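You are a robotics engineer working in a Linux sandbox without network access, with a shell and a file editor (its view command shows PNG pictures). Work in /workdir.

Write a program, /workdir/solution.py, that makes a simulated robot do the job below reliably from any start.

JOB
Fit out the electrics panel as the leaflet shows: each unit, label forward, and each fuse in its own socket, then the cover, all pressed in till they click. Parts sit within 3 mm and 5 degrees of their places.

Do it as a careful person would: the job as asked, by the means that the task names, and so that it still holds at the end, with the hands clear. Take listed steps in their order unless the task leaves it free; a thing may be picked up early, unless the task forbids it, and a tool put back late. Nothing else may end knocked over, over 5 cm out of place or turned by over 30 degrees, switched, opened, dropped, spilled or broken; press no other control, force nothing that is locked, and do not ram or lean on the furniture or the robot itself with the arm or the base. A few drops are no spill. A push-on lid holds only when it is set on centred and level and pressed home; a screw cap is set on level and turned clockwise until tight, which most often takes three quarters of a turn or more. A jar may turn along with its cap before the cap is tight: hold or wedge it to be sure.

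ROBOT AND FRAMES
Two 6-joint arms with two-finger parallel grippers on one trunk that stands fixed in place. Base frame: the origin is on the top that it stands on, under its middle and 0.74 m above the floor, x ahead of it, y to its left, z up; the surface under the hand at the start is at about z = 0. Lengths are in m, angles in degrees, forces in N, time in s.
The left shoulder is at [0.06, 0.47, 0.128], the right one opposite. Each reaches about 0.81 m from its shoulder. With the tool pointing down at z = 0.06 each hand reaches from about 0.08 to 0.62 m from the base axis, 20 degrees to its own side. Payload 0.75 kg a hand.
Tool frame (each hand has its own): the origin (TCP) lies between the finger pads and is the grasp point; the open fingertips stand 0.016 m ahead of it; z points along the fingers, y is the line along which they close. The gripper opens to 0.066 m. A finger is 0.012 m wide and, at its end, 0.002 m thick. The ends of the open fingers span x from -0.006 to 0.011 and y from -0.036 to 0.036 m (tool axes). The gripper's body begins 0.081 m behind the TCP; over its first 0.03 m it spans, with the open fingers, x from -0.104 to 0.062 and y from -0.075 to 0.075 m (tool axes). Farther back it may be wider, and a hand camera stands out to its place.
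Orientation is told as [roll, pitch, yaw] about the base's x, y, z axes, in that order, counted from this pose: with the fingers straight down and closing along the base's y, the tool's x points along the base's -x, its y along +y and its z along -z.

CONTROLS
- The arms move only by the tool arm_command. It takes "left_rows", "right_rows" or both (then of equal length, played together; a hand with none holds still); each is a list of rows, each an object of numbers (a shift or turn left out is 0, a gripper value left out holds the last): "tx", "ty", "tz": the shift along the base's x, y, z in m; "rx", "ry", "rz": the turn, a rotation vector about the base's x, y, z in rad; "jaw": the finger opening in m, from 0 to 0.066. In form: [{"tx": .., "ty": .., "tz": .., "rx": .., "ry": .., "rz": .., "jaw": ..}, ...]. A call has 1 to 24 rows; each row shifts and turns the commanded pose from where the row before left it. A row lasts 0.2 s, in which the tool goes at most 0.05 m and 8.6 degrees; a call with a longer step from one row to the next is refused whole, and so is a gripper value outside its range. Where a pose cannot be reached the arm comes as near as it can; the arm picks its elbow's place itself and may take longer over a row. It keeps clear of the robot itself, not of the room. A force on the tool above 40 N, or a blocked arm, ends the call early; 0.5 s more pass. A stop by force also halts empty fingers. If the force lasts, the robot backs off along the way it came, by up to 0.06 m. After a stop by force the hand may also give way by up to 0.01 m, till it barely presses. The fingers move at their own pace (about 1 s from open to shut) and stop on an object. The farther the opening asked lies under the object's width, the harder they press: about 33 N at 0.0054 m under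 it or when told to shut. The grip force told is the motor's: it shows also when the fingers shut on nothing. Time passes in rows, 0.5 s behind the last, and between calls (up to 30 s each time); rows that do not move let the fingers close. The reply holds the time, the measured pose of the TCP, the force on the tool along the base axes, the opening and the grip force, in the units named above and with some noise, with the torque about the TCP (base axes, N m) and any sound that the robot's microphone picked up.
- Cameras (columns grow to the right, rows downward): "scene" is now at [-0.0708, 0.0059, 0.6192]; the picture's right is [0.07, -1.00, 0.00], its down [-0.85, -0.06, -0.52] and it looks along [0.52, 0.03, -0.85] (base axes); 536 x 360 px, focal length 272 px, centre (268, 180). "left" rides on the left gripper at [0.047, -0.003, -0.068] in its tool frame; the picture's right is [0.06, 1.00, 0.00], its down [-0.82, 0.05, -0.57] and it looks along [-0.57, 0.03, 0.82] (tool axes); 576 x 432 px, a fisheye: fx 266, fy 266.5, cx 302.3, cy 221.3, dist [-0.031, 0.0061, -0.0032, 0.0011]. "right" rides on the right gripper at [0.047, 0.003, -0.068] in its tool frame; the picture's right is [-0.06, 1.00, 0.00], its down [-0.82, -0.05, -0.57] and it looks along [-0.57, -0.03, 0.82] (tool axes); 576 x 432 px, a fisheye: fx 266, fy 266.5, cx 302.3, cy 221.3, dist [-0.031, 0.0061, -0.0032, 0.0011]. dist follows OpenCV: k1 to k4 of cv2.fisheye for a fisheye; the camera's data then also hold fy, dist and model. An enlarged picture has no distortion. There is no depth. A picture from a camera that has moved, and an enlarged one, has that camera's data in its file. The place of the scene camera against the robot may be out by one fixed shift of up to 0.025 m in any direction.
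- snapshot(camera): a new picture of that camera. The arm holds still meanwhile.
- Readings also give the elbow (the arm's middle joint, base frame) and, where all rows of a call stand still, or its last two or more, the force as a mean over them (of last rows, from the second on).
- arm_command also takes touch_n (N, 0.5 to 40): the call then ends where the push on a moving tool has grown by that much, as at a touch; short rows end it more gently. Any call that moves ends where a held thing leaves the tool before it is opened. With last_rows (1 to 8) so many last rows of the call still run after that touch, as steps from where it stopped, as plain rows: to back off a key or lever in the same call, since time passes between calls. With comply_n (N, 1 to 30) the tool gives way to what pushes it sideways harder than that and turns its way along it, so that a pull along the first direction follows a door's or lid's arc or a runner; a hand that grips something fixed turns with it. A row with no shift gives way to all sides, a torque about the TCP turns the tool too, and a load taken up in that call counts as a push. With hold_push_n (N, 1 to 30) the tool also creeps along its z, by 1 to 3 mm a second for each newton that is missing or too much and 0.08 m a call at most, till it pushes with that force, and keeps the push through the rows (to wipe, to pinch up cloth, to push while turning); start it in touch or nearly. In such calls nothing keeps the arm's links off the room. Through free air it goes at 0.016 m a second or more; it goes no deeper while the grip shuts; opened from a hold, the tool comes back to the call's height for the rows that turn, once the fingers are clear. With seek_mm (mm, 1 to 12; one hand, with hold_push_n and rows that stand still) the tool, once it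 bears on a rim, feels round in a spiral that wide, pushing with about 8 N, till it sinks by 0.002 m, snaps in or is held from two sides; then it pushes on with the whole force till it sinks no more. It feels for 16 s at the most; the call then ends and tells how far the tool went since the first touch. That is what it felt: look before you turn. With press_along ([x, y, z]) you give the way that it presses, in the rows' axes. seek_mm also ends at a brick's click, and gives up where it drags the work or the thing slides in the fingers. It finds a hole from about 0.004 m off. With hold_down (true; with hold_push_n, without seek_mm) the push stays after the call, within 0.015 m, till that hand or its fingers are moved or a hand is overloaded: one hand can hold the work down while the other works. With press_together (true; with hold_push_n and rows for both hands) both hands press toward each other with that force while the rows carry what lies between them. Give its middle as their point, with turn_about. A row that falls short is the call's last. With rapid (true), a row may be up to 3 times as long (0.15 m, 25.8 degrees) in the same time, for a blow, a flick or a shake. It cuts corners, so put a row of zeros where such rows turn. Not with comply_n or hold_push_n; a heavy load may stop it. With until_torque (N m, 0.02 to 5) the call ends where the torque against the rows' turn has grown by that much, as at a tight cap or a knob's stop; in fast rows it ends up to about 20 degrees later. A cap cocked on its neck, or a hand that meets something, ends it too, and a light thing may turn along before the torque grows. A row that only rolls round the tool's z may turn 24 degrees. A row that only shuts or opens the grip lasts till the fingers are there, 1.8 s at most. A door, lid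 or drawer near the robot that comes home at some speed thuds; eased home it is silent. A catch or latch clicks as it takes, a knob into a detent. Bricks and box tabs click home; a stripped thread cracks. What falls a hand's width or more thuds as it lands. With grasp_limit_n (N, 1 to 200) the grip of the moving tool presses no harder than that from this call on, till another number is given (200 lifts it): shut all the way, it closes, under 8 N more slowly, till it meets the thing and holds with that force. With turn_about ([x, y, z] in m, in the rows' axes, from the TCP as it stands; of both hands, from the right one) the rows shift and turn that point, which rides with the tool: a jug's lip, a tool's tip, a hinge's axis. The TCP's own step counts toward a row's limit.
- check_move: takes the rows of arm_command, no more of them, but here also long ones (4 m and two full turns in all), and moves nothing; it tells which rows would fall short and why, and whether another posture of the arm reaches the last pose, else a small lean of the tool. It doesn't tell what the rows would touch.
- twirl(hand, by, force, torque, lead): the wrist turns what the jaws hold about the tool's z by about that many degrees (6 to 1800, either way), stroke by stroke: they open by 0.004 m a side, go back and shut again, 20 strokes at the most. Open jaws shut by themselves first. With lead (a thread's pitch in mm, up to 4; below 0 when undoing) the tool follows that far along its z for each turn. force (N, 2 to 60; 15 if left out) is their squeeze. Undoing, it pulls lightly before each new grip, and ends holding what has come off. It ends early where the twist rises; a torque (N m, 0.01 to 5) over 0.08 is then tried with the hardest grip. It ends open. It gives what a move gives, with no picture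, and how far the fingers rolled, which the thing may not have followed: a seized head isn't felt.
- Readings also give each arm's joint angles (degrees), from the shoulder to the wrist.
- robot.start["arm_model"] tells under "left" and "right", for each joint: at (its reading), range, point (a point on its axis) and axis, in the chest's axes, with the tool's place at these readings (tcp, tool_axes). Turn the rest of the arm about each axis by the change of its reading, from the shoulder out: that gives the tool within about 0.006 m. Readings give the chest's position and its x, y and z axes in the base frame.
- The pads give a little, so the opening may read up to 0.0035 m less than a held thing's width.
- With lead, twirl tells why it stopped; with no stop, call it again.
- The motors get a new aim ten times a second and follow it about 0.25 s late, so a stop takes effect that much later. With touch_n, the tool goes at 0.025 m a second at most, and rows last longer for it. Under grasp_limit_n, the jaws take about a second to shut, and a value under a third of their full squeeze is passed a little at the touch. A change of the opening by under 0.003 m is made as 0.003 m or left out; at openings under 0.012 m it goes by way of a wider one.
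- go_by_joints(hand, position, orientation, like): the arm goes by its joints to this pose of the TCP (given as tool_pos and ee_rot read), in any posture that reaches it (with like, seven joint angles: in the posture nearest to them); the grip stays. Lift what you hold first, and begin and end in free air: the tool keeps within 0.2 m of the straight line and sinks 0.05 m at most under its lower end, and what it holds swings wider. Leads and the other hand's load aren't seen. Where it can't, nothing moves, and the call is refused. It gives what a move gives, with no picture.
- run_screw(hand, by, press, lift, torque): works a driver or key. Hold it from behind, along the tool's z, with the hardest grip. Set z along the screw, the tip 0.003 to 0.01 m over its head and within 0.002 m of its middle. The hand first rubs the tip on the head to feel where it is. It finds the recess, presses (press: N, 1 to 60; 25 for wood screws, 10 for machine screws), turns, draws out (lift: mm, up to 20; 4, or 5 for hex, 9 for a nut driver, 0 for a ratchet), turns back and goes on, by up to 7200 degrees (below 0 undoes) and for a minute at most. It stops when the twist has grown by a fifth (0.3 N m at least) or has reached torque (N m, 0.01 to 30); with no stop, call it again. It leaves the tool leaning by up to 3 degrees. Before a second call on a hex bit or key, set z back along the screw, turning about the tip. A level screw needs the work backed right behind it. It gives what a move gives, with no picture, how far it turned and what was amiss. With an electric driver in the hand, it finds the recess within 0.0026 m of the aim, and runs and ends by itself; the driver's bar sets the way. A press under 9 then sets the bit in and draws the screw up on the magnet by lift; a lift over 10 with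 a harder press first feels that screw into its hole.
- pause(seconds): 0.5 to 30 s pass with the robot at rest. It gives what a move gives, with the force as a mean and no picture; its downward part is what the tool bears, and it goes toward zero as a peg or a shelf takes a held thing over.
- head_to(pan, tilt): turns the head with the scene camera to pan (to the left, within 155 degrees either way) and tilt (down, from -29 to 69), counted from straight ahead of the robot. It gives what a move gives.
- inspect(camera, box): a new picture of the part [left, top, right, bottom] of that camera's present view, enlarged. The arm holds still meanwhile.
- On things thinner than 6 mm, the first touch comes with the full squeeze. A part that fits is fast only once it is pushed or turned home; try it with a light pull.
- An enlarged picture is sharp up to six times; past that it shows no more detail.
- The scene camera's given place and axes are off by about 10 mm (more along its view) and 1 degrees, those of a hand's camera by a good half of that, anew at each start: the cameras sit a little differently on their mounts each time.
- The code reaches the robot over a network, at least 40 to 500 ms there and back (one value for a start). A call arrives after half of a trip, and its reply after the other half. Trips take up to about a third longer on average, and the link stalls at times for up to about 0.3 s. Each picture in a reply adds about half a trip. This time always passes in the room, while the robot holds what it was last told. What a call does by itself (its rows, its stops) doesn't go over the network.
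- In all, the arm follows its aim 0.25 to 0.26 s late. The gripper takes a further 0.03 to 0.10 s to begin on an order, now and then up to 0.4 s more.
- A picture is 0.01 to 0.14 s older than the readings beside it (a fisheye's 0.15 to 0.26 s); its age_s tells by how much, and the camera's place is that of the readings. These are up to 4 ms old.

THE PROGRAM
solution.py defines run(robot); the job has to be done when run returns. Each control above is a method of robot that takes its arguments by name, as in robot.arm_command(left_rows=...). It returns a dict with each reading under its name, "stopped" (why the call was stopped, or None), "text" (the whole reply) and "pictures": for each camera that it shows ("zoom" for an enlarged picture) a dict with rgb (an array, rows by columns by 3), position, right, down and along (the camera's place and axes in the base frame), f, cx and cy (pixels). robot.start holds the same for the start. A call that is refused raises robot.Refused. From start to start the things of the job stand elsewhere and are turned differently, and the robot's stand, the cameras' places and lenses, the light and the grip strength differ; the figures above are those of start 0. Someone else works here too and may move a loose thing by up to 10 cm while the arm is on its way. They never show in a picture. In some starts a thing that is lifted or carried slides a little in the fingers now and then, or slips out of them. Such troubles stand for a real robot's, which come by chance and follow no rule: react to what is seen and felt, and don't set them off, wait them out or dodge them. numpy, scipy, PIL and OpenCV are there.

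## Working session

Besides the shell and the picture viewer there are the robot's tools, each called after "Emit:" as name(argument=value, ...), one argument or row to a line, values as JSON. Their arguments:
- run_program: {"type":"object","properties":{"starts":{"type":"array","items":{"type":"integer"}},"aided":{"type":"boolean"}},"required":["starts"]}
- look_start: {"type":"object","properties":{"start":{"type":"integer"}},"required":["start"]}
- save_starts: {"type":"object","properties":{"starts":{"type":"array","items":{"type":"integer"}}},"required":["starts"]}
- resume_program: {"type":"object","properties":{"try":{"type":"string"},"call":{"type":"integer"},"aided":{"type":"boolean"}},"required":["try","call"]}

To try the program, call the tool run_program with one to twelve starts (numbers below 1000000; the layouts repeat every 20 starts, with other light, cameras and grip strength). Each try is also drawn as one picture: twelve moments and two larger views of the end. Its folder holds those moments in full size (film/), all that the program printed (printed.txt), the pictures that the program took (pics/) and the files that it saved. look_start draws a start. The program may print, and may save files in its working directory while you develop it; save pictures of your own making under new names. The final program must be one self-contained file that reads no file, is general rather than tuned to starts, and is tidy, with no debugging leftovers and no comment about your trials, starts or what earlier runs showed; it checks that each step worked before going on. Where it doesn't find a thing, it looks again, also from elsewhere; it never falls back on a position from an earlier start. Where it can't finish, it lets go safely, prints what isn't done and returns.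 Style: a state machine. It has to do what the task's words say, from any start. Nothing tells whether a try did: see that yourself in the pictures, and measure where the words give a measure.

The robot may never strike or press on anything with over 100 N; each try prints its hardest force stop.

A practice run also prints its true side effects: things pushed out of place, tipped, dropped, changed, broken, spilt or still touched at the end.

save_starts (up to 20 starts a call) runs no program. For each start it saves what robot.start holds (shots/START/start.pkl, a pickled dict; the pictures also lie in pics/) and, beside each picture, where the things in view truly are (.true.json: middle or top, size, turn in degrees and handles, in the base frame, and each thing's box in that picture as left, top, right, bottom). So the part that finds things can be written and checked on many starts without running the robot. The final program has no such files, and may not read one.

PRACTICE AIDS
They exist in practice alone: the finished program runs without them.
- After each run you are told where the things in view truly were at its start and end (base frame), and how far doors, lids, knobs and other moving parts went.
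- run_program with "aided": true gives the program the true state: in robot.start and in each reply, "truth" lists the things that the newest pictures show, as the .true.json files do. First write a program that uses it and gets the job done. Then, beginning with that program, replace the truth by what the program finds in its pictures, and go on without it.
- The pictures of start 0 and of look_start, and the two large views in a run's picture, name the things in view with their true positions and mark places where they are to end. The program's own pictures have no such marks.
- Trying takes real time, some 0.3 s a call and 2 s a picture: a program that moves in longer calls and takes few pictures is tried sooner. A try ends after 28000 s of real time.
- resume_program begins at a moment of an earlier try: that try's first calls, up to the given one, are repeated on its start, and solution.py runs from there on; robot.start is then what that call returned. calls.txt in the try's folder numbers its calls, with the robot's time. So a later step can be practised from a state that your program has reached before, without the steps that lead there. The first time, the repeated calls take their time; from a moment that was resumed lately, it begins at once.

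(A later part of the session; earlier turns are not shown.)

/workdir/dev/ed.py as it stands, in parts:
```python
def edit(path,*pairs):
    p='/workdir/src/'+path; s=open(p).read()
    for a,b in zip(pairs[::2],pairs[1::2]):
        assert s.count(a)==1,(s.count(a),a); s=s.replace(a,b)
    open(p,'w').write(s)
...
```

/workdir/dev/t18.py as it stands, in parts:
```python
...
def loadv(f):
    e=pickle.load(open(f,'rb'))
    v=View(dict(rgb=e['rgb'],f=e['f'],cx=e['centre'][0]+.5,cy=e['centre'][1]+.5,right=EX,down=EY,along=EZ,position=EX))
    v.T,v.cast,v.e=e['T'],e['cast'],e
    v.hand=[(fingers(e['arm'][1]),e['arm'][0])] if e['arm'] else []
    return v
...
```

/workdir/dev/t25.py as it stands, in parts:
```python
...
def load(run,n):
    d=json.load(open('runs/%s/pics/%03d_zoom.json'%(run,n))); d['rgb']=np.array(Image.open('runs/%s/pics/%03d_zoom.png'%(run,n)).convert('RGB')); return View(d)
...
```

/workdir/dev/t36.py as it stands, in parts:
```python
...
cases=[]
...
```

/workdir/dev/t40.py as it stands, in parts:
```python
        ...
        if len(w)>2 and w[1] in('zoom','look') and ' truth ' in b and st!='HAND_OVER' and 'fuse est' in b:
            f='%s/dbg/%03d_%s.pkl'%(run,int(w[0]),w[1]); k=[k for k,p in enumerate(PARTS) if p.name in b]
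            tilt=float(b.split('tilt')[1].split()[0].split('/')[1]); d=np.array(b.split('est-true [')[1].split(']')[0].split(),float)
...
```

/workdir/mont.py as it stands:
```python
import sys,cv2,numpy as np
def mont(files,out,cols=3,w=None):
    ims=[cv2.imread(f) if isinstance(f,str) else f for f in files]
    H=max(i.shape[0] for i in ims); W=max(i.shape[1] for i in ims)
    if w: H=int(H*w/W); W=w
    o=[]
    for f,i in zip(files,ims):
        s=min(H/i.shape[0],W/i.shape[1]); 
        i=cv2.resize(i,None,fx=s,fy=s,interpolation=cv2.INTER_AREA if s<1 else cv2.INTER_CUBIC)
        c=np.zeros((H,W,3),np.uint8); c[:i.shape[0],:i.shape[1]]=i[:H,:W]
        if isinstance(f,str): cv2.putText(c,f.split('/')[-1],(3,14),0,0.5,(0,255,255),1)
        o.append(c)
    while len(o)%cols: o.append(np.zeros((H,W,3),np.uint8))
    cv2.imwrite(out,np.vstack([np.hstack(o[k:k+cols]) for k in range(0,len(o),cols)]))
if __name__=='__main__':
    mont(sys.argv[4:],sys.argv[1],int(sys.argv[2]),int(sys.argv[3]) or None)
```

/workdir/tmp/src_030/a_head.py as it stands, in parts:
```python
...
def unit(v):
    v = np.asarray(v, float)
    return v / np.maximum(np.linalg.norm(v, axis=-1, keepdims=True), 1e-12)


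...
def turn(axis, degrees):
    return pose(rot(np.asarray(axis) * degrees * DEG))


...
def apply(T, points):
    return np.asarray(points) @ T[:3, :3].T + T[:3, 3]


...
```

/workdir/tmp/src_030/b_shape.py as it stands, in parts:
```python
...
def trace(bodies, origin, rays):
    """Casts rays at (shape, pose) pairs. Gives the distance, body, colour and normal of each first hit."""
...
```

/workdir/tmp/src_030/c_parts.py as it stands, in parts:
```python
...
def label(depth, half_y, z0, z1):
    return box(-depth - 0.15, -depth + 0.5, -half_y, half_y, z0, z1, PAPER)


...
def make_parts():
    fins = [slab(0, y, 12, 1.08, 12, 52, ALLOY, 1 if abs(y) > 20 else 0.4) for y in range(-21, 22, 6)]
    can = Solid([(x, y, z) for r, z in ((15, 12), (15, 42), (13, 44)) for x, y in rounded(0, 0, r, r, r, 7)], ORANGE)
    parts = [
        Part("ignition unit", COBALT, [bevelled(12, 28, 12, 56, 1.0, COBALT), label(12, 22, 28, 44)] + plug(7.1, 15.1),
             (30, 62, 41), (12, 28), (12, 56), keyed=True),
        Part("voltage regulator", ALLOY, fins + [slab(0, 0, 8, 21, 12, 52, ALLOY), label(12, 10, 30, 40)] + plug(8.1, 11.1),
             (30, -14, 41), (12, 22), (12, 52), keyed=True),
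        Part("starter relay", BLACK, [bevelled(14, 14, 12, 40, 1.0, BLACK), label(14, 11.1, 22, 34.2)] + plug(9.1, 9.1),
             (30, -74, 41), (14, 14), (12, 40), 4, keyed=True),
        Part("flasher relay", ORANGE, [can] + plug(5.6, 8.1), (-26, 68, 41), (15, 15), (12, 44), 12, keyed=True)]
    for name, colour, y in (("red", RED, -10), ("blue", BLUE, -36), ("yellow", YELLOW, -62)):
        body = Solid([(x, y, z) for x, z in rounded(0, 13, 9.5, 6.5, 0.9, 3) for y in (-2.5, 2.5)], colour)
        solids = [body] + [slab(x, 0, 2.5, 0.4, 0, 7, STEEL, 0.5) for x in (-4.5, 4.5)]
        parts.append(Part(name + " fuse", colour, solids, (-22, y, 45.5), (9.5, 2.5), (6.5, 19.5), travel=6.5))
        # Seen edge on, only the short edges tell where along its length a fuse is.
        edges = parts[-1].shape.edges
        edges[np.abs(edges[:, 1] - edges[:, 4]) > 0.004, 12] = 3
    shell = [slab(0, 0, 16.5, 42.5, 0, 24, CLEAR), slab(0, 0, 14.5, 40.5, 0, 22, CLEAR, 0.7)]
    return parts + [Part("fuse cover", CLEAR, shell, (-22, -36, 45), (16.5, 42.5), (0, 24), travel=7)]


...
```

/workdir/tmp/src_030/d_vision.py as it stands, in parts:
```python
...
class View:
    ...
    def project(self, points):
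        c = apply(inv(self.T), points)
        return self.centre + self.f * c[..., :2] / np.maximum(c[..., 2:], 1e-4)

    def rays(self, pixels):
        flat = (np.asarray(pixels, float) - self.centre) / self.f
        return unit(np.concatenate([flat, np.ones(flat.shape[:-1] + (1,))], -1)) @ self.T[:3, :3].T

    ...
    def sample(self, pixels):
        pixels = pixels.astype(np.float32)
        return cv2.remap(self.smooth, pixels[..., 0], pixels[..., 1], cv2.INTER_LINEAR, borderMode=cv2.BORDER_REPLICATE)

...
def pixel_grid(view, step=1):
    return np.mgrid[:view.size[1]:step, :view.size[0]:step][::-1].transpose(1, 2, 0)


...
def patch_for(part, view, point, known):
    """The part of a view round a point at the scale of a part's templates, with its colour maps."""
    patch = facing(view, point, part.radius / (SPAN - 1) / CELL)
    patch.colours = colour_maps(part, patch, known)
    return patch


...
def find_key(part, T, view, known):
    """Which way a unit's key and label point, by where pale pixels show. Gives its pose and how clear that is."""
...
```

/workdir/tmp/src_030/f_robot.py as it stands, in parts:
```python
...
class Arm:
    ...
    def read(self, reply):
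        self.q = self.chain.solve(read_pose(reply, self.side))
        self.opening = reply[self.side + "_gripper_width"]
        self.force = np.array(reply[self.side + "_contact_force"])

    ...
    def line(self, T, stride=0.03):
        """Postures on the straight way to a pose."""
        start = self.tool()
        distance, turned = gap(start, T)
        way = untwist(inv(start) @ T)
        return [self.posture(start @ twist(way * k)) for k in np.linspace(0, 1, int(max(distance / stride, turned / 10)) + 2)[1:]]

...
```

```bash
cd /workdir; awk '$1>=286 && $1<=308' runs/030_start13/log.txt | grep -vE "overview|slid" | cut -c1-220 | head -40; sed -n '300,304p' runs/030_start13/calls.txt | cut -c1-250; echo; grep -l "left the tool" runs/0[12]*/log.txt runs/030*/log.txt; grep -h -A6 "left the tool" runs/0[12]*/log.txt | grep -E "TROUBLE|heard|=====" | cut -c1-150 | head -30
```

```text
286 check starter relay 0.78 157.90 [-0.03 -0.18 -0.50 -0.44 -0.06 0.02]
286    truth  starter relay est-true [1.37 -0.03 -0.60] tilt 0.4/1 yaw 0.0/-90 true-seat [-1.42 0.00 0.10]
286 ===== CHOOSE starter relay 699.50 real 951
286 ===== FIND flasher relay 699.50 real 951
288 zoom flasher relay 1.32 [106 -285 25]
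288    truth  flasher relay est-true [3.41 -2.38 -3.82] tilt 88.8/90 yaw -105.8/75 true-seat [129 -351 -34]
288 ===== PICK flasher relay 699.50 real 962
288 plan flasher relay 1.49 4 -0.30 -0.30 [0.00 0.00] ((right [-0.50 0.87 0.00] [-0.87 -0.50 0.00] [0.00 0.00 28]) (left [0.00 0.00 -1.00] [-0.50 0.87 0.00] [0.00 0.00 28]))
290 look right 1.41 0.69 [-0.36 0.24 -4.82 -0.57 0.13 0.00]
290    truth  flasher relay est-true [-1.23 -1.10 -0.92] tilt 89.2/90 yaw -106.0/75 true-seat [129 -351 -34]
292 look right 1.30 0.65 [0.09 -0.53 -0.28 0.21 0.18 0.00]
292    truth  flasher relay est-true [-1.46 -0.85 -0.32] tilt 88.9/90 yaw -106.2/75 true-seat [129 -351 -34]
294    creep -4 [-0.59 -0.70 -1.57] [-0.26 -0.80 -1.59]
295    creep -3 [-0.01 -0.60 -1.43] [-0.12 -1.29 -2.60]
296    creep -2 [0.04 -0.45 -0.09] [-0.05 -1.71 -2.32]
297    creep -1 [-0.91 0.37 -0.05] [-0.94 -1.31 -2.35]
298    creep 0 [-0.25 0.69 -0.70] [-0.94 -0.80 -3.02]
301 grasp right 28.30 30.00 [-0.20 -1.00 -0.07 0.02 -0.00 0.23]
302    TEXT stopped in row 6 (right hand): the held thing left the tool; the commanded pose is now the measured one
302 TROUBLE the right arm was stopped: stopped in row 6 (right hand): the held thing left the tool; the commanded pose is now the measured one
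302 ===== RECOVER flasher relay 736.80 real 990
303    TEXT heard: thud, thud
305 ===== FIND flasher relay 743.20 real 994
300 733.2 s arm_command
301 734.4 s arm_command
302 736.8 s arm_command
303 738.6 s arm_command
304 740.4 s arm_command

runs/025_start17/log.txt
runs/026_start8/log.txt
runs/027_start10/log.txt
runs/027_start12/log.txt
runs/030_start13/log.txt
449 TROUBLE the left arm was stopped: stopped in row 8 (left hand): the held thing left the tool; the commanded pose is now the measured one
449 ===== RECOVER fuse cover 830.90 real 985
452 ===== FIND fuse cover 836.30 real 986
459 ===== PICK fuse cover 840.20 real 993
 65 TROUBLE the right arm was stopped: stopped in row 5 (right hand): the held thing left the tool; the commanded pose is now the measured one
 65 ===== RECOVER ignition unit 153.30 real 300
 68 ===== FIND ignition unit 158.40 real 303
783    TEXT heard: thud | stopped in row 1 (right hand): the held thing left the tool; the commanded pose is now the measured one
783 TROUBLE the left arm was stopped: stopped in row 1 (right hand): the held thing left the tool; the commanded pose is now the measured one
783 ===== RECOVER blue fuse 1488.30 real 1731
786 ===== FIND blue fuse 1493.80 real 1733
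 69 TROUBLE the right arm was stopped: stopped in row 8 (right hand): the held thing left the tool; the commanded pose is now the measured one
 69 ===== RECOVER ignition unit 178.30 real 260
 69 ===== FIND ignition unit 178.30 real 260
```

```bash
cd /workdir; awk '$1>=139 && $1<=262' runs/030_start8/log.txt | grep -vE "overview|   push|   creep|slid\?|plan " | cut -c1-170 | head -80;  ls runs/030_start8/dbg | grep jpg | awk -F_ '$1>139 && $1<240' | tr '\n' ' '
```

```text
139 TROUBLE injected drop
139 ===== RECOVER voltage regulator 294.10 real 524
139 ===== FIND voltage regulator 294.10 real 524
145 changes ([-0.13 0.06 0.02] [0.11 0.14 0.02] [-0.10 0.20 0.02])
146 zoom voltage regulator 1.08 [-123 64 22]
146    truth  voltage regulator est-true [2.08 0.06 -3.82] tilt 90.6/90 yaw 143.1/115 true-seat [-155 78 -41]
147 zoom flasher relay 1.03 [152 -56 23]
147    truth  flasher relay est-true [1.13 -0.32 -0.74] tilt 132.8/133 yaw -73.2/25 true-seat [177 -124 -39]
147 ===== PICK voltage regulator 297.70 real 563
149 look left 1.13 0.79 [-2.01 0.61 1.41 0.13 1.01 -1.19]
149    truth  voltage regulator est-true [0.60 -0.06 -1.65] tilt 89.6/90 yaw 8.3/115 true-seat [-155 78 -41]
151 look left 1.05 0.77 [0.57 -0.03 -0.19 -0.09 -0.36 0.16]
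151    truth  voltage regulator est-true [0.77 0.04 -1.24] tilt 89.9/90 yaw 45.4/115 true-seat [-155 78 -41]
160 grasp left 43.20 44.00 [-0.54 -0.61 -0.58 0.07 0.00 0.18]
161 ===== INSPECT voltage regulator 333.50 real 589
162 hold left 0.69 0.83 629.00 43.20 [-0.20 0.11 0.05 0.20 -0.04 0.29]
162    truth  voltage regulator est-true [1.20 0.17 -1.60] tilt 90.1/90 yaw 143.1/115 true-seat [-154 75 4.10]
165 hold left 0.54 0.57 606.20 43.20 [1.06 -0.12 0.34 -0.59 -3.17 -0.22]
165    truth  voltage regulator est-true [1.54 0.30 -0.06] tilt 149.1/149 yaw 137.8/50 true-seat [-140 84 59]
166 key voltage regulator [0.25 -20] (0.34) [0.01 -0.01 4.81] [-0.00 -0.05 5.46]
166 show 0.85 0.34 [-0.43 -0.18 2.95 0.20 -0.38 0.51]
166    truth  voltage regulator est-true [2.98 0.70 -2.68] tilt 149.3/149 yaw 137.1/50 true-seat [-140 84 59]
166 ===== HAND_OVER voltage regulator 344.40 real 612
170 hold left 0.60 0.62 631.20 43.20 [-0.36 0.14 0.16 0.81 0.74 0.26]
170    truth  voltage regulator est-true [0.58 -0.62 -0.82] tilt 57.5/58 yaw 53.5/176 true-seat [-141 -58 66]
172 look right 0.75 0.71 [1.39 0.46 -2.17 0.47 -0.62 -0.33]
172    truth  voltage regulator est-true [0.04 1.74 -1.24] tilt 58.3/58 yaw 52.7/176 true-seat [-141 -58 66]
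174 look right 0.82 0.77 [0.16 -0.08 0.50 0.14 -0.23 -0.09]
174    truth  voltage regulator est-true [0.39 0.41 -1.04] tilt 58.5/58 yaw 52.4/176 true-seat [-141 -57 66]
184 grasp right 23.20 24.00 [-0.26 -0.09 -0.15 0.09 -0.47 -0.40]
188 ===== INSPECT voltage regulator 388.90 real 654
189 hold right 0.66 0.67 377.20 23.20 [0.52 -0.21 -0.10 -0.15 -0.57 0.08]
189    truth  voltage regulator est-true [0.87 1.15 -0.58] tilt 58.1/58 yaw 52.6/176 true-seat [-142 -58 66]
189 ===== INSERT voltage regulator 388.90 real 660
192 hold right 0.75 0.80 367.80 23.20 [-0.59 0.14 2.81 0.18 -1.33 -0.31]
192    truth  voltage regulator est-true [0.03 -0.59 -1.09] tilt 1.3/2 yaw 0.5/91 true-seat [0.58 -1.00 41]
193 seat 0.78 572.45 [-0.12 -0.23 -0.20 0.07 -0.16 0.01]
193 align [0.87 -1.90 40 -1.38 0.07 0.46]
195 hold right 0.72 0.80 377.40 23.20 [-0.01 -0.02 0.01 0.06 -0.08 0.03]
195    truth  voltage regulator est-true [0.11 -0.45 -1.36] tilt 0.0/0 yaw 0.1/90 true-seat [-0.42 -1.00 22]
196 seat 0.77 545.45 [-0.32 -0.93 -2.40 -0.08 -0.11 0.10]
196 align [0.03 -0.56 23 0.08 0.14 -0.02]
202    sought [1.50 8.80 19] (the right tool went since the first touch: [-0.0002, 0.014, -0.013])
203    TEXT stopped in row 3 (right hand): the force on the tool changed by as much as was asked; the commanded pose now lies on the row's line, as far along as t
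203    touched [1.60 3.40 2.10]
219    in? False [0.76 17 -12 3.01 -1.46 0.33]
220    truth  voltage regulator est-true [1.16 0.88 -20] tilt 3.3/41 yaw 0.4/89 true-seat [-1.42 14 5.10]
220 TROUBLE the voltage regulator missed its socket
220 ===== RECOVER voltage regulator 441.10 real 735
222 ===== INSPECT voltage regulator 444.70 real 739
224 hold right 0.24 0.22 424.20 23.20 [7.09 -0.32 -8.29 1.14 -22 0.53]
224    truth  voltage regulator est-true [0.34 0.87 -12] tilt 16.4/38 yaw 31.3/115 true-seat [-142 79 84]
227 hold right 0.31 0.31 453.00 23.20 [5.08 0.27 -5.20 -0.39 -6.15 -0.03]
227    truth  voltage regulator est-true [1.55 7.05 1.42] tilt 122.5/125 yaw 168.3/73 true-seat [-178 -65 104]
228 key voltage regulator [-1.19 0.00] (0.05) [0.01 -0.01 4.51] [0.02 -0.07 5.28]
228 show 0.52 0.05 [1.22 -7.43 6.92 1.20 -1.26 179]
228    truth  voltage regulator est-true [1.08 -2.99 -1.84] tilt 123.0/125 yaw -10.1/73 true-seat [-178 -65 104]
232 hold right 0.34 0.34 412.20 23.20 [-0.10 0.29 -0.55 -0.70 -1.09 -0.48]
232    truth  voltage regulator est-true [-1.92 5.67 1.06] tilt 149.5/165 yaw -146.8/123 true-seat [-176 -62 171]
233 key voltage regulator [0.00 -4.50] (0.13) [0.00 -0.02 4.45] [-0.00 -0.01 5.16]
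233 show 0.42 0.13 [1.35 -0.54 -1.31 -0.16 -0.51 1.22]
233    truth  voltage regulator est-true [-3.01 5.27 2.42] tilt 149.6/165 yaw -147.6/123 true-seat [-176 -62 171]
235 hold right 0.39 0.30 411.40 23.20 [1.62 0.71 -5.29 -0.56 -9.94 -0.84]
235    truth  voltage regulator est-true [-0.06 1.35 -2.27] tilt 121.8/128 yaw -134.9/125 true-seat [-137 -62 67]
236 key voltage regulator [-2.99 -0.57] (0.05) [0.01 -0.01 4.64] [0.01 -0.08 5.40]
236 show 0.68 0.05 [-1.35 -2.81 3.24 -2.98 -0.17 -179]
236    truth  voltage regulator est-true [3.09 -1.44 -1.62] tilt 122.3/128 yaw 43.0/125 true-seat [-137 -62 67]
238 hold right 0.29 0.27 388.80 23.20 [0.01 -0.00 0.02 0.13 -0.12 -0.26]
238    truth  voltage regulator est-true [-0.20 0.75 -2.73] tilt 129.4/134 yaw -143.9/141 true-seat [-179 13 66]
239 key voltage regulator [0.00 3.75] (0.16) [0.00 -0.00 4.46] [0.03 -0.08 5.22]
239 show 0.94 0.16 [-1.87 -4.17 1.64 -1.91 -6.95 -180]
239    truth  voltage regulator est-true [2.38 -0.59 -2.45] tilt 133.1/134 yaw 34.9/141 true-seat [-179 13 66]
239 ===== HAND_OVER voltage regulator 491.40 real 810
241 hold right 0.34 0.37 406.20 23.20 [-0.31 0.18 0.08 -0.69 0.09 -0.47]
241    truth  voltage regulator est-true [-0.79 0.43 -0.31] tilt 100.4/99 yaw 27.4/148 true-seat [-137 83 114]
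243 look left 0.92 0.77 [2.19 4.04 -0.11 4.40 -1.50 0.13]
243    truth  voltage regulator est-true [0.41 -0.18 -1.48] tilt 99.5/99 yaw 22.8/148 true-seat [-136 83 114]
245 look left 0.98 0.81 [-0.67 0.39 0.32 0.42 -1.13 -0.37]
245    truth  voltage regulator est-true [0.20 -0.64 -1.35] tilt 98.4/99 yaw 20.9/148 true-seat [-136 83 115]
254 grasp left 43.20 44.00 [0.11 0.53 -0.03 0.24 -1.12 0.27]
146_zoom.jpg 147_zoom.jpg 149_look.jpg 151_look.jpg 162_hold.jpg 165_hold.jpg 166_show.jpg 170_hold.jpg 172_look.jpg 174_look.jpg 189_hold.jpg 192_hold.jpg 195_hold.jpg 220_scene.jpg 224_hold.jpg 227_hold.jpg 228_show.jpg 232_hold.jpg 233_show.jpg 235_hold.jpg 236_show.jpg 238_hold.jpg 239_show.jpg 
```

```bash
cd /workdir; d=runs/030_start8/dbg; python mont.py tmp/m.png 4 400 $d/149_look.jpg $d/165_hold.jpg $d/166_show.jpg $d/172_look.jpg $d/228_show.jpg $d/233_show.jpg $d/236_show.jpg $d/239_show.jpg; cat dev/t36.py; cat dev/t18.py
```

```text
from t18 import *
import re
DEV['out']=open('/dev/null','w')
cases=[]
for f in sorted(_g.glob('runs/02[2-7]*/dbg/*_show.pkl')) if False else sorted(__import__('glob').glob('runs/02[2-7]*/dbg/*_show.pkl')):
    d=os.path.dirname(f); n=int(os.path.basename(f)[:-9]); log=open(d+'/../log.txt').read()
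    m=re.search(r'\n *%d key (\w+ \w+)'%n,log)
    if not m: continue
    part=next(p for p in PARTS if p.name==m.group(1))
    margin=float(re.search(r'\n *%d show \S+ (\S+)'%n,log).group(1))
    h=pickle.load(open(d+'/%03d_hold.pkl'%(n-1),'rb'))
    t=pickle.load(open(f,'rb'))['truth'][part.name]
    cases.append((f,part,margin,[(fingers(h['arm'][1]),h['arm'][0]),(PALM,h['arm'][0])],t))
if __name__=='__main__':
    ims=[]
    for f,part,margin,hand,t in cases:
        if part is PARTS[int(sys.argv[1])]:
            v=loadv(f); T=v.e['poses'][0]
            im=np.clip(v.rgb[:,:,::-1],0,255).astype(np.uint8).copy()
            k=v.project(apply(T,(part.shape.solids[-1].corners[:,0].min()-0.006,0,0.004))); cv2.circle(im,tuple(int(x) for x in k),3,(0,255,0),-1)
            cv2.putText(im,'%s %s %.2f'%(f[5:16].replace('start',''),f[-12:-9],margin),(3,14),0,.5,(0,255,255),1); ims.append(im[0:230,10:240])
    while len(ims)%7: ims.append(ims[0]*0)
    cv2.imwrite('tmp/m.jpg',np.vstack([np.hstack(ims[i:i+7]) for i in range(0,len(ims),7)]))
from core import *
def loadv(f):
    e=pickle.load(open(f,'rb'))
    v=View(dict(rgb=e['rgb'],f=e['f'],cx=e['centre'][0]+.5,cy=e['centre'][1]+.5,right=EX,down=EY,along=EZ,position=EX))
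    v.T,v.cast,v.e=e['T'],e['cast'],e
    v.hand=[(fingers(e['arm'][1]),e['arm'][0])] if e['arm'] else []
    return v
if __name__=='__main__':
  DEV['out']=sys.stdout
  part=PARTS[4]
  for n in (595,597,608,619):
    v=loadv('runs/014_start0/dbg/%d_look.pkl'%n); t=time.time()
    fits=search_part(part,v,apply(STANDS[0],part.middle),FIXTURES+v.hand,[STANDS[0]])
    print(n,time.time()-t)
    for f in fits[:4]: print('   %.2f %.2f'%(f.merit,f.score),tw(inv(STANDS[0])@nearest_twin(part,f.T,STANDS[0])))
```

View /workdir/tmp/m.png

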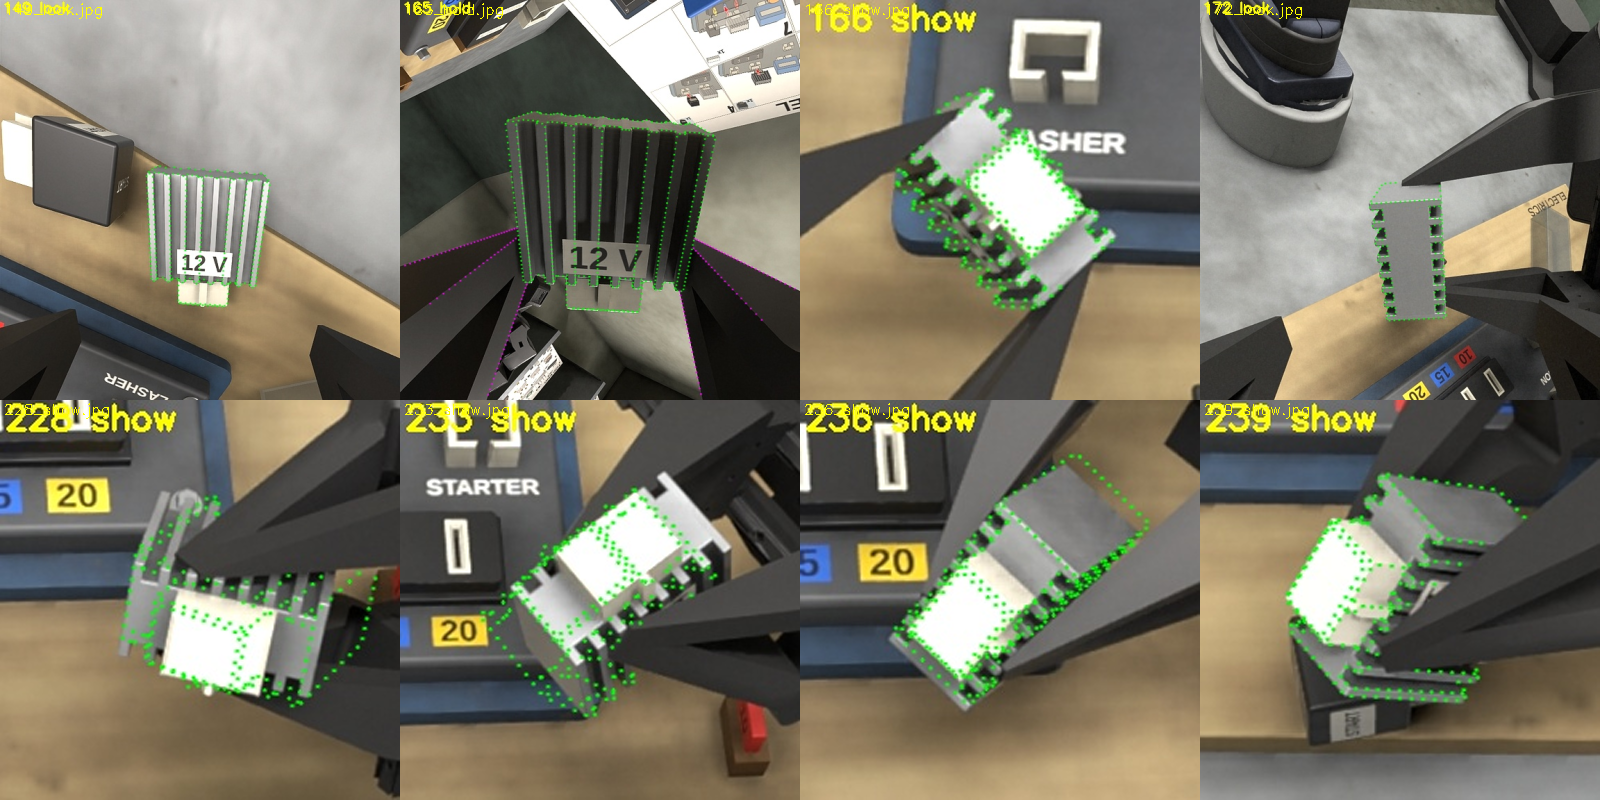

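```bash
cd /workdir; cat > dev/t41.py <<'E'
# rectified front/back faces of a unit from hand views
from t18 import *
import glob,re
part=PARTS[int(sys.argv[1])]; ims=[]
for d in sorted(glob.glob('runs/0[23][05-9]_start*')):
    L=open(d+'/log.txt').read().split('\n'); best=None
    for a,b in zip(L,L[1:]):
        w=a.split()
        if len(w)>2 and w[1] in('look','hold') and ' truth ' in b and part.name in b:
            f='%s/dbg/%03d_%s.pkl'%(d,int(w[0]),w[1])
            if not os.path.exists(f): continue
            e=pickle.load(open(f,'rb')); T=e['poses'][0]; c=unit(apply(inv(T),e['T'][:3,3])-part.middle)
            if abs(c[0])>0.8 and (best is None or abs(c[0])>best[0]): best=(abs(c[0]),f,np.sign(c[0]))
    if best:
        v=loadv(best[1]); T=v.e['poses'][0]
        z,y=np.mgrid[60:-2:-0.2,30:-30:-0.2]*MM; s=best[2]
        P=np.dstack([y*0+s*part.half_size[0],-s*y,z]); im=v.sample(v.project(apply(T,P)))
        im=np.clip(im[:,:,::-1]*1.3,0,255).astype(np.uint8).copy()
        for k in range(0,61,10): cv2.line(im,(0,int((60-k)*5)),(14,int((60-k)*5)),(0,255,0),1); cv2.putText(im,str(k),(16,int((60-k)*5)+4),0,.35,(0,255,0),1)
        cv2.putText(im,best[1][5:16].replace('start','')+' %+d'%s,(60,12),0,.45,(0,255,255),1); ims.append(im)
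ims=ims[:18]
while len(ims)%6: ims.append(ims[0]*0)
cv2.imwrite('tmp/m.jpg',np.vstack([np.hstack(ims[i:i+6]) for i in range(0,len(ims),6)]))
E
export OMP_NUM_THREADS=1 OPENBLAS_NUM_THREADS=1; python dev/t41.py 1
```

```text
Traceback (most recent call last):
  File "/workdir/dev/t41.py", line 6, in <module>
    L=open(d+'/log.txt').read().split('\n'); best=None
      ~~~~^^^^^^^^^^^^^^
FileNotFoundError: [Errno 2] No such file or directory: 'runs/028_start201/log.txt'
```

View /workdir/tmp/m.jpg

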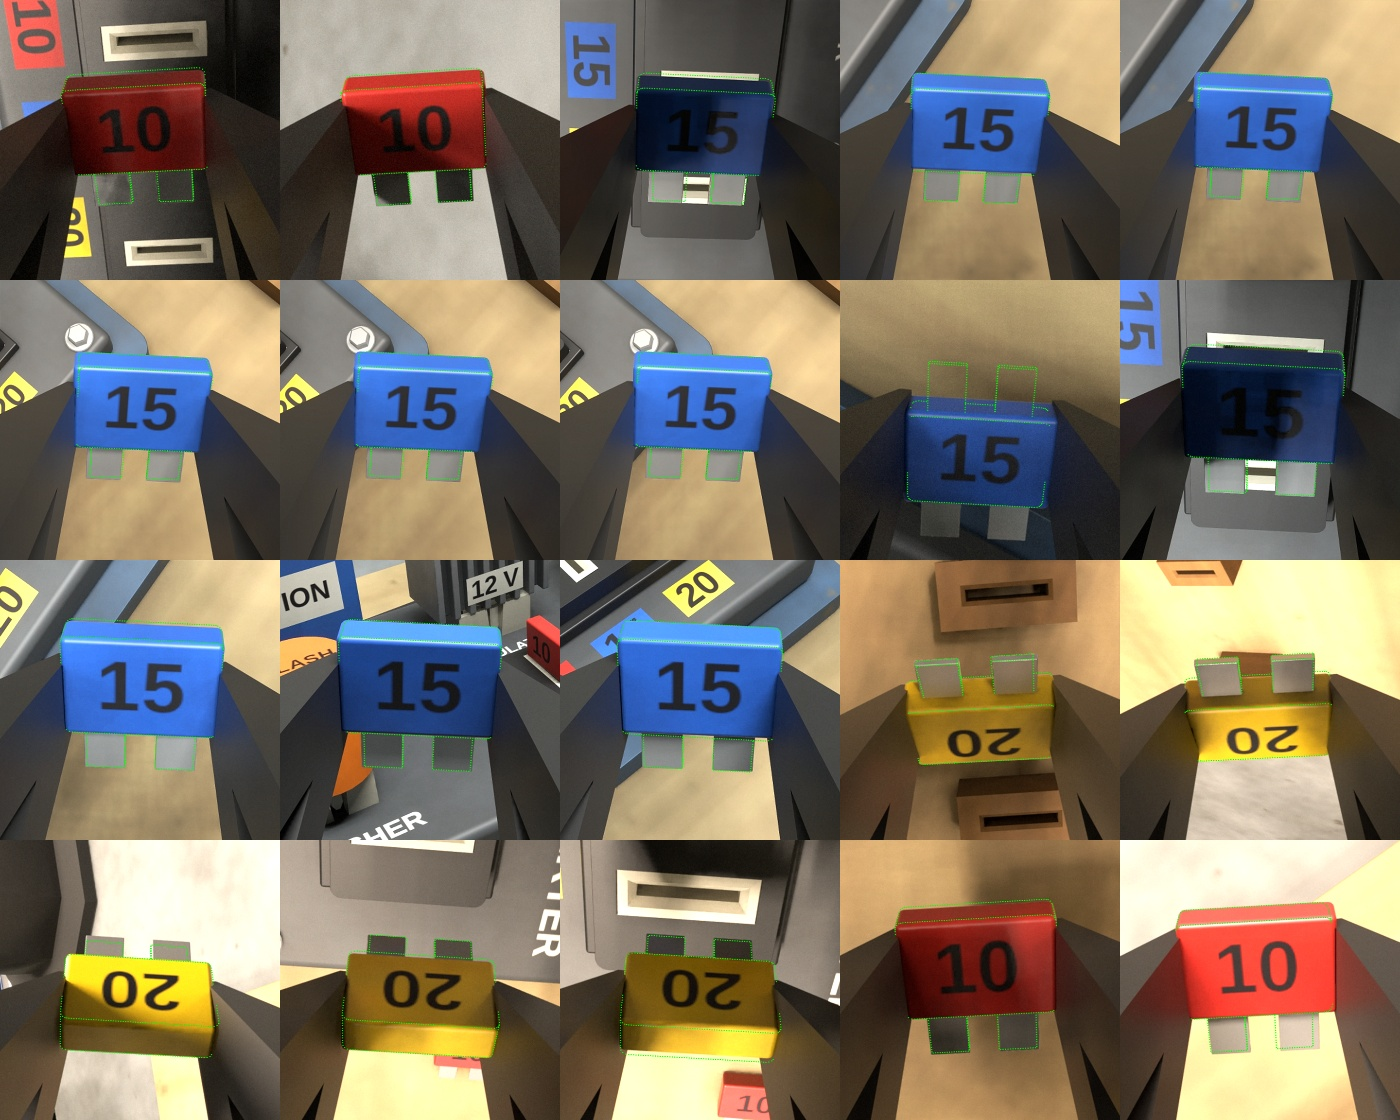

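```bash
cd /workdir; sed -i "s/runs\/0\[23\]\[05-9\]_start\*/runs\/0[23][02567]_start*/" dev/t41.py; export OMP_NUM_THREADS=1 OPENBLAS_NUM_THREADS=1; python dev/t41.py 1 && cp tmp/m.jpg tmp/m1.jpg;  python dev/t41.py 0 && cp tmp/m.jpg tmp/m0.jpg; python dev/t41.py 2 && cp tmp/m.jpg tmp/m2.jpg
```

```text
(no output)
```

View /workdir/tmp/m1.jpg

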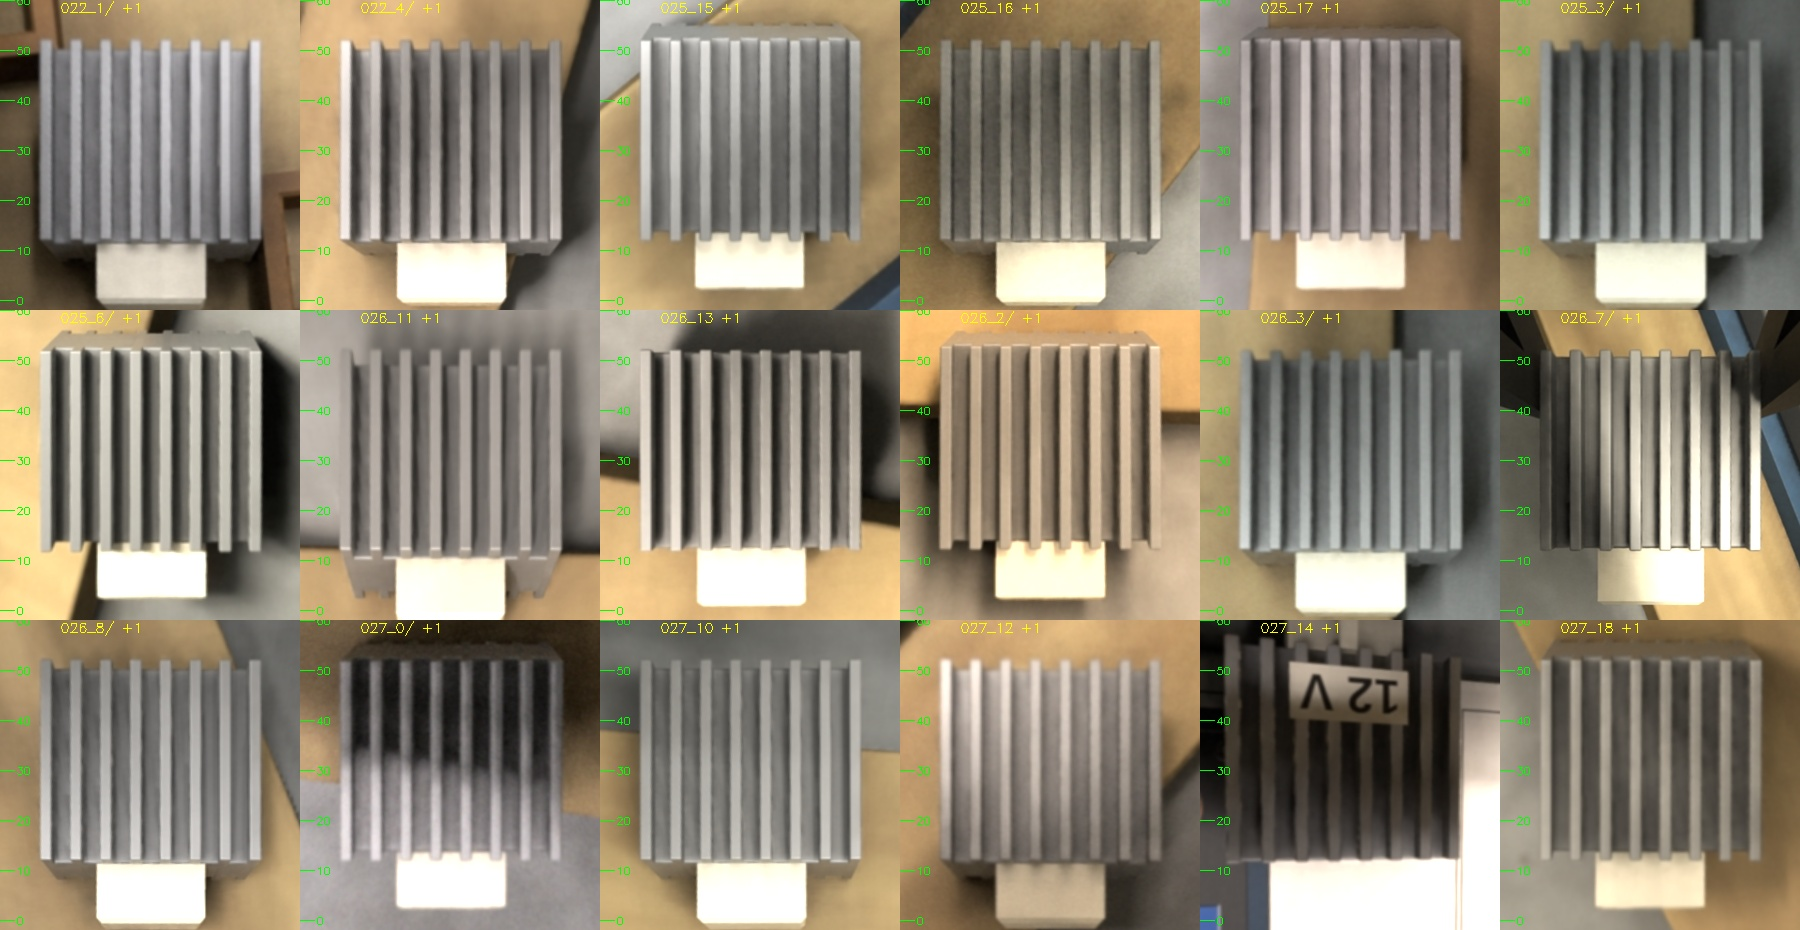

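```bash
cd /workdir; cat > dev/t42.py <<'E'
from t18 import *
import glob
ims=[]
def face(f,part,s):
    v=loadv(f); T=v.e['poses'][0]
    z,y=np.mgrid[60:-2:-0.2,30:-30:-0.2]*MM
    P=np.dstack([y*0+s*part.half_size[0],-s*y,z]); im=v.sample(v.project(apply(T,P)))
    im=np.clip(im[:,:,::-1]*1.2,0,255).astype(np.uint8).copy()
    sol=part.shape.solids[-3].corners; lo,hi=sol.min(0)/MM,sol.max(0)/MM
    cv2.rectangle(im,(int((30+lo[1])*5),int((60-hi[2])*5)),(int((30+hi[1])*5),int((60-lo[2])*5)),(0,255,0),1)
    cv2.putText(im,f[5:16].replace('start','')+f[-13:-9]+' %+d'%s,(60,12),0,.45,(0,255,255),1); return im
for f in ('149_look','151_look','162_hold','165_hold','170_hold'): ims.append(face('runs/030_start8/dbg/%s.pkl'%f,PARTS[1],1))
for part in (PARTS[0],PARTS[2]):
    found=[]
    for d in sorted(glob.glob('runs/0[23][02567]_start*')):
        L=open(d+'/log.txt').read().split('\n'); best=None
        for a,b in zip(L,L[1:]):
            w=a.split()
            if len(w)>2 and w[1] in('look','hold') and ' truth ' in b and part.name in b:
                f='%s/dbg/%03d_%s.pkl'%(d,int(w[0]),w[1])
                if not os.path.exists(f): continue
                e=pickle.load(open(f,'rb')); T=e['poses'][0]; c=unit(apply(inv(T),e['T'][:3,3])-part.middle)
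                if -c[0]>0.6 and (best is None or -c[0]>best[0]): best=(-c[0],f)
        if best: found.append(best)
    ims+=[face(f,part,-1) for _,f in sorted(found)[::-1][:5]]
while len(ims)%5: ims.append(ims[0]*0)
cv2.imwrite('tmp/m.jpg',np.vstack([np.hstack(ims[i:i+5]) for i in range(0,len(ims),5)]))
E
export OMP_NUM_THREADS=1 OPENBLAS_NUM_THREADS=1; python dev/t42.py
```

```text
(no output)
```

View /workdir/tmp/m.jpg

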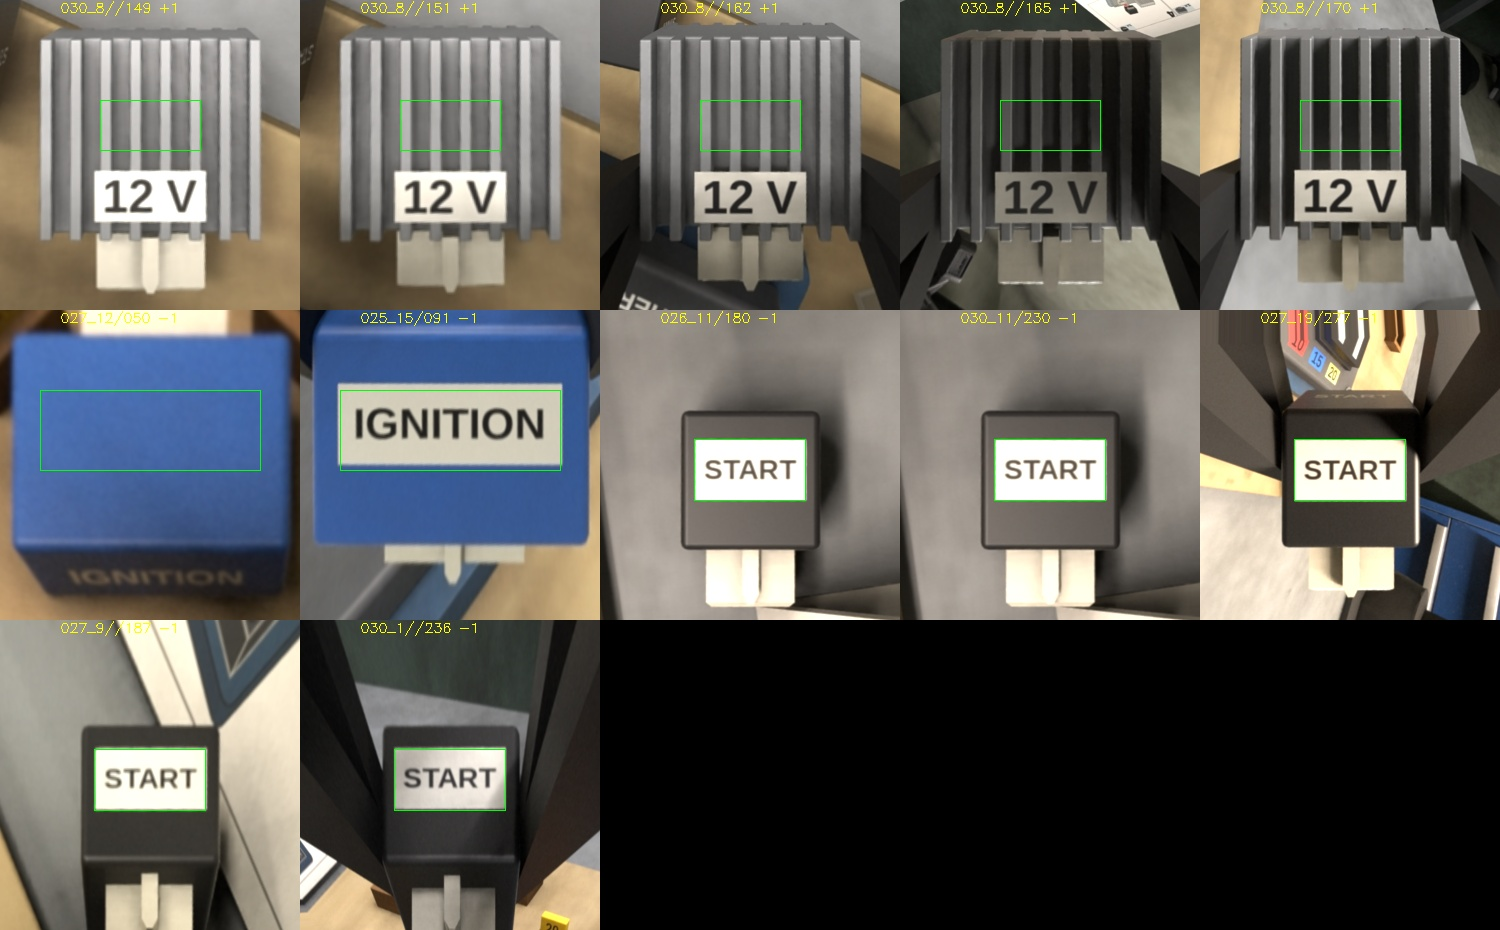

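```bash
cd /workdir; cat dev/t37.py; cd dev; python - <<'E'
from ed import *
edit('c_parts.py','label(12, 10, 30, 40)','label(12, 11.1, 15.6, 25.8)','label(12, 22, 28, 44)','label(12, 22.3, 29, 45.2)')
E
```

```text
from t36 import *
fix={'025_start6/dbg/222':180,'027_start10/dbg/243':180,'027_start10/dbg/422':-90}
res=collections.defaultdict(list)
for f,part,margin,hand,t in cases:
    v=loadv(f); T=v.e['poses'][0]
    T=T@turn(EZ,fix.get(f[5:-9],0))
    known=FIXTURES+hand
    patch = patch_for(part, v, apply(T, part.middle), known)
    eye, pixels = patch.T[:3, 3], pixel_grid(patch, 2).reshape(-1, 2)
    rays, seen = patch.rays(pixels), tones(patch.smooth)[::2, ::2].reshape(-1, 3)
    free = trace(known, eye, rays)[0] > np.linalg.norm(apply(T, part.middle) - eye) + part.radius
    fits = [refine(part, T @ twin, patch, known, False) for twin in part.twins] if part.round else []
    poses = [fit.T for fit in fits] or [T @ twin for twin in part.twins]
    hits = [trace([(part.shape, P)], eye, rays) for P in poses]
    body = np.array([(colour == part.colour).all(1) for _, _, colour, _ in hits]) & free
    pale = np.array([which == 0 for _, which, _, _ in hits]) & ~body & free
    if min(pale.all(0).sum(), body.all(0).sum()) < 20: continue
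    dark, light = (np.median(seen[where.all(0)], 0) for where in (body, pale))
    tt=(seen - dark) @ (light - dark) / ((light - dark) @ (light - dark))
    for lo,hi in ((0,1),(0,0.8),(0.1,0.6),(0,0.6),(0.1,0.45),(0.2,0.5)):
        paleness=np.clip((tt-lo)/(hi-lo),0,1)-.5
        scores = (pale & body.any(0)) @ paleness
        best=scores.argmax()
        rivals = [k for k, P in enumerate(poses) if gap(P, poses[best])[1] > 45]
        m=min([(scores[best] - scores[k]) / (((pale[best] & body[k]) | (pale[k] & body[best])).sum() + 15) for k in rivals],default=0)
        res[part.name,lo,hi].append(m if gap(poses[best],T)[1]<40 else -m-1e-3)
for k in sorted(res): print(k,np.sort(res[k])[:9],'med %.2f'%np.median(res[k]))
```

```bash
cd /workdir; sed -i "s/runs\/02\[2-7\]\*\/dbg\/\*_show.pkl')):/runs\/0[23][02-7]*\/dbg\/*_show.pkl')):/" dev/t36.py; cat > dev/t43.py <<'E'
from t36 import *
from multiprocessing import Pool
cv2.setNumThreads(1)
fix={'025_start6/dbg/222':180,'027_start10/dbg/243':180,'027_start10/dbg/422':-90,'030_start8/dbg/166':180}
def one(k):
    f,part,margin,hand,t=cases[k]
    v=loadv(f); T=v.e['poses'][0]@turn(EZ,fix.get(f[5:-9],0))
    seen,m=find_key(part,T,v,FIXTURES+hand)
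    return part.name,(m if gap(seen,T)[1]<40 else -m-1e-3),margin,f[5:-9]
with Pool(2) as P: R=P.map(one,[k for k,c in enumerate(cases) if c[0][5:8]>='022'])
for n in sorted({r[0] for r in R}):
    a=sorted(r[1:] for r in R if r[0]==n); print(n,len(a),'med %.2f'%np.median([x[0] for x in a]),' | '.join('%.2f (%.2f) %s'%x for x in a[:7]))
E
export OMP_NUM_THREADS=1 OPENBLAS_NUM_THREADS=1; python dev/t43.py
```

```text
flasher relay 29 med 0.27 0.03 (0.01) 026_start3/dbg/268 | 0.07 (0.09) 030_start8/dbg/406 | 0.15 (0.16) 030_start8/dbg/409 | 0.16 (0.14) 026_start11/dbg/259 | 0.17 (0.16) 025_start15/dbg/266 | 0.18 (0.11) 027_start19/dbg/361 | 0.18 (0.14) 025_start6/dbg/290
ignition unit 30 med 0.36 0.13 (0.11) 027_start10/dbg/099 | 0.15 (0.10) 025_start16/dbg/071 | 0.24 (0.26) 030_start11/dbg/069 | 0.26 (0.26) 030_start16/dbg/069 | 0.26 (0.24) 025_start3/dbg/110 | 0.27 (0.23) 027_start18/dbg/066 | 0.27 (0.27) 030_start2/dbg/070
starter relay 42 med 0.26 -0.05 (0.07) 025_start6/dbg/222 | -0.05 (0.15) 027_start10/dbg/243 | -0.00 (0.00) 027_start10/dbg/422 | 0.00 (0.00) 027_start10/dbg/425 | 0.04 (0.04) 030_start2/dbg/236 | 0.05 (0.09) 027_start19/dbg/248 | 0.08 (0.10) 027_start19/dbg/251
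voltage regulator 38 med 0.30 -0.38 (0.34) 030_start8/dbg/166 | -0.06 (0.05) 030_start8/dbg/236 | 0.03 (0.01) 027_start0/dbg/140 | 0.12 (0.10) 025_start16/dbg/152 | 0.13 (0.13) 026_start13/dbg/135 | 0.13 (0.09) 027_start0/dbg/137 | 0.14 (0.12) 025_start16/dbg/149
```

```bash
cd /workdir; cat > dev/t44.py <<'E'
from t36 import *
rows=[]
for key in sys.argv[1:]:
    f,part,margin,hand,t=next(c for c in cases if key in c[0])
    v=loadv(f); T=v.e['poses'][0]; known=FIXTURES+hand
    patch=patch_for(part,v,apply(T,part.middle),known); ims=[np.clip(patch.rgb[:,:,::-1],0,255).astype(np.uint8)]
    for tw_ in part.twins[:4]:
        _,w,c,n=trace([(part.shape,T@tw_)]+hand,patch.T[:3,3],patch.rays(pixel_grid(patch)).reshape(-1,3))
        ims.append(np.clip(lit(c,n),0,255).reshape(PATCH,PATCH,3)[:,:,::-1].astype(np.uint8))
    rows.append(np.hstack([cv2.resize(i[35:215,35:215],(500,500),interpolation=cv2.INTER_CUBIC) for i in ims[:3]]))
cv2.imwrite('tmp/m.jpg',np.vstack(rows))
E
export OMP_NUM_THREADS=1 OPENBLAS_NUM_THREADS=1; python dev/t44.py 030_start8/dbg/166 025_start16/dbg/152
```

```text
(no output)
```

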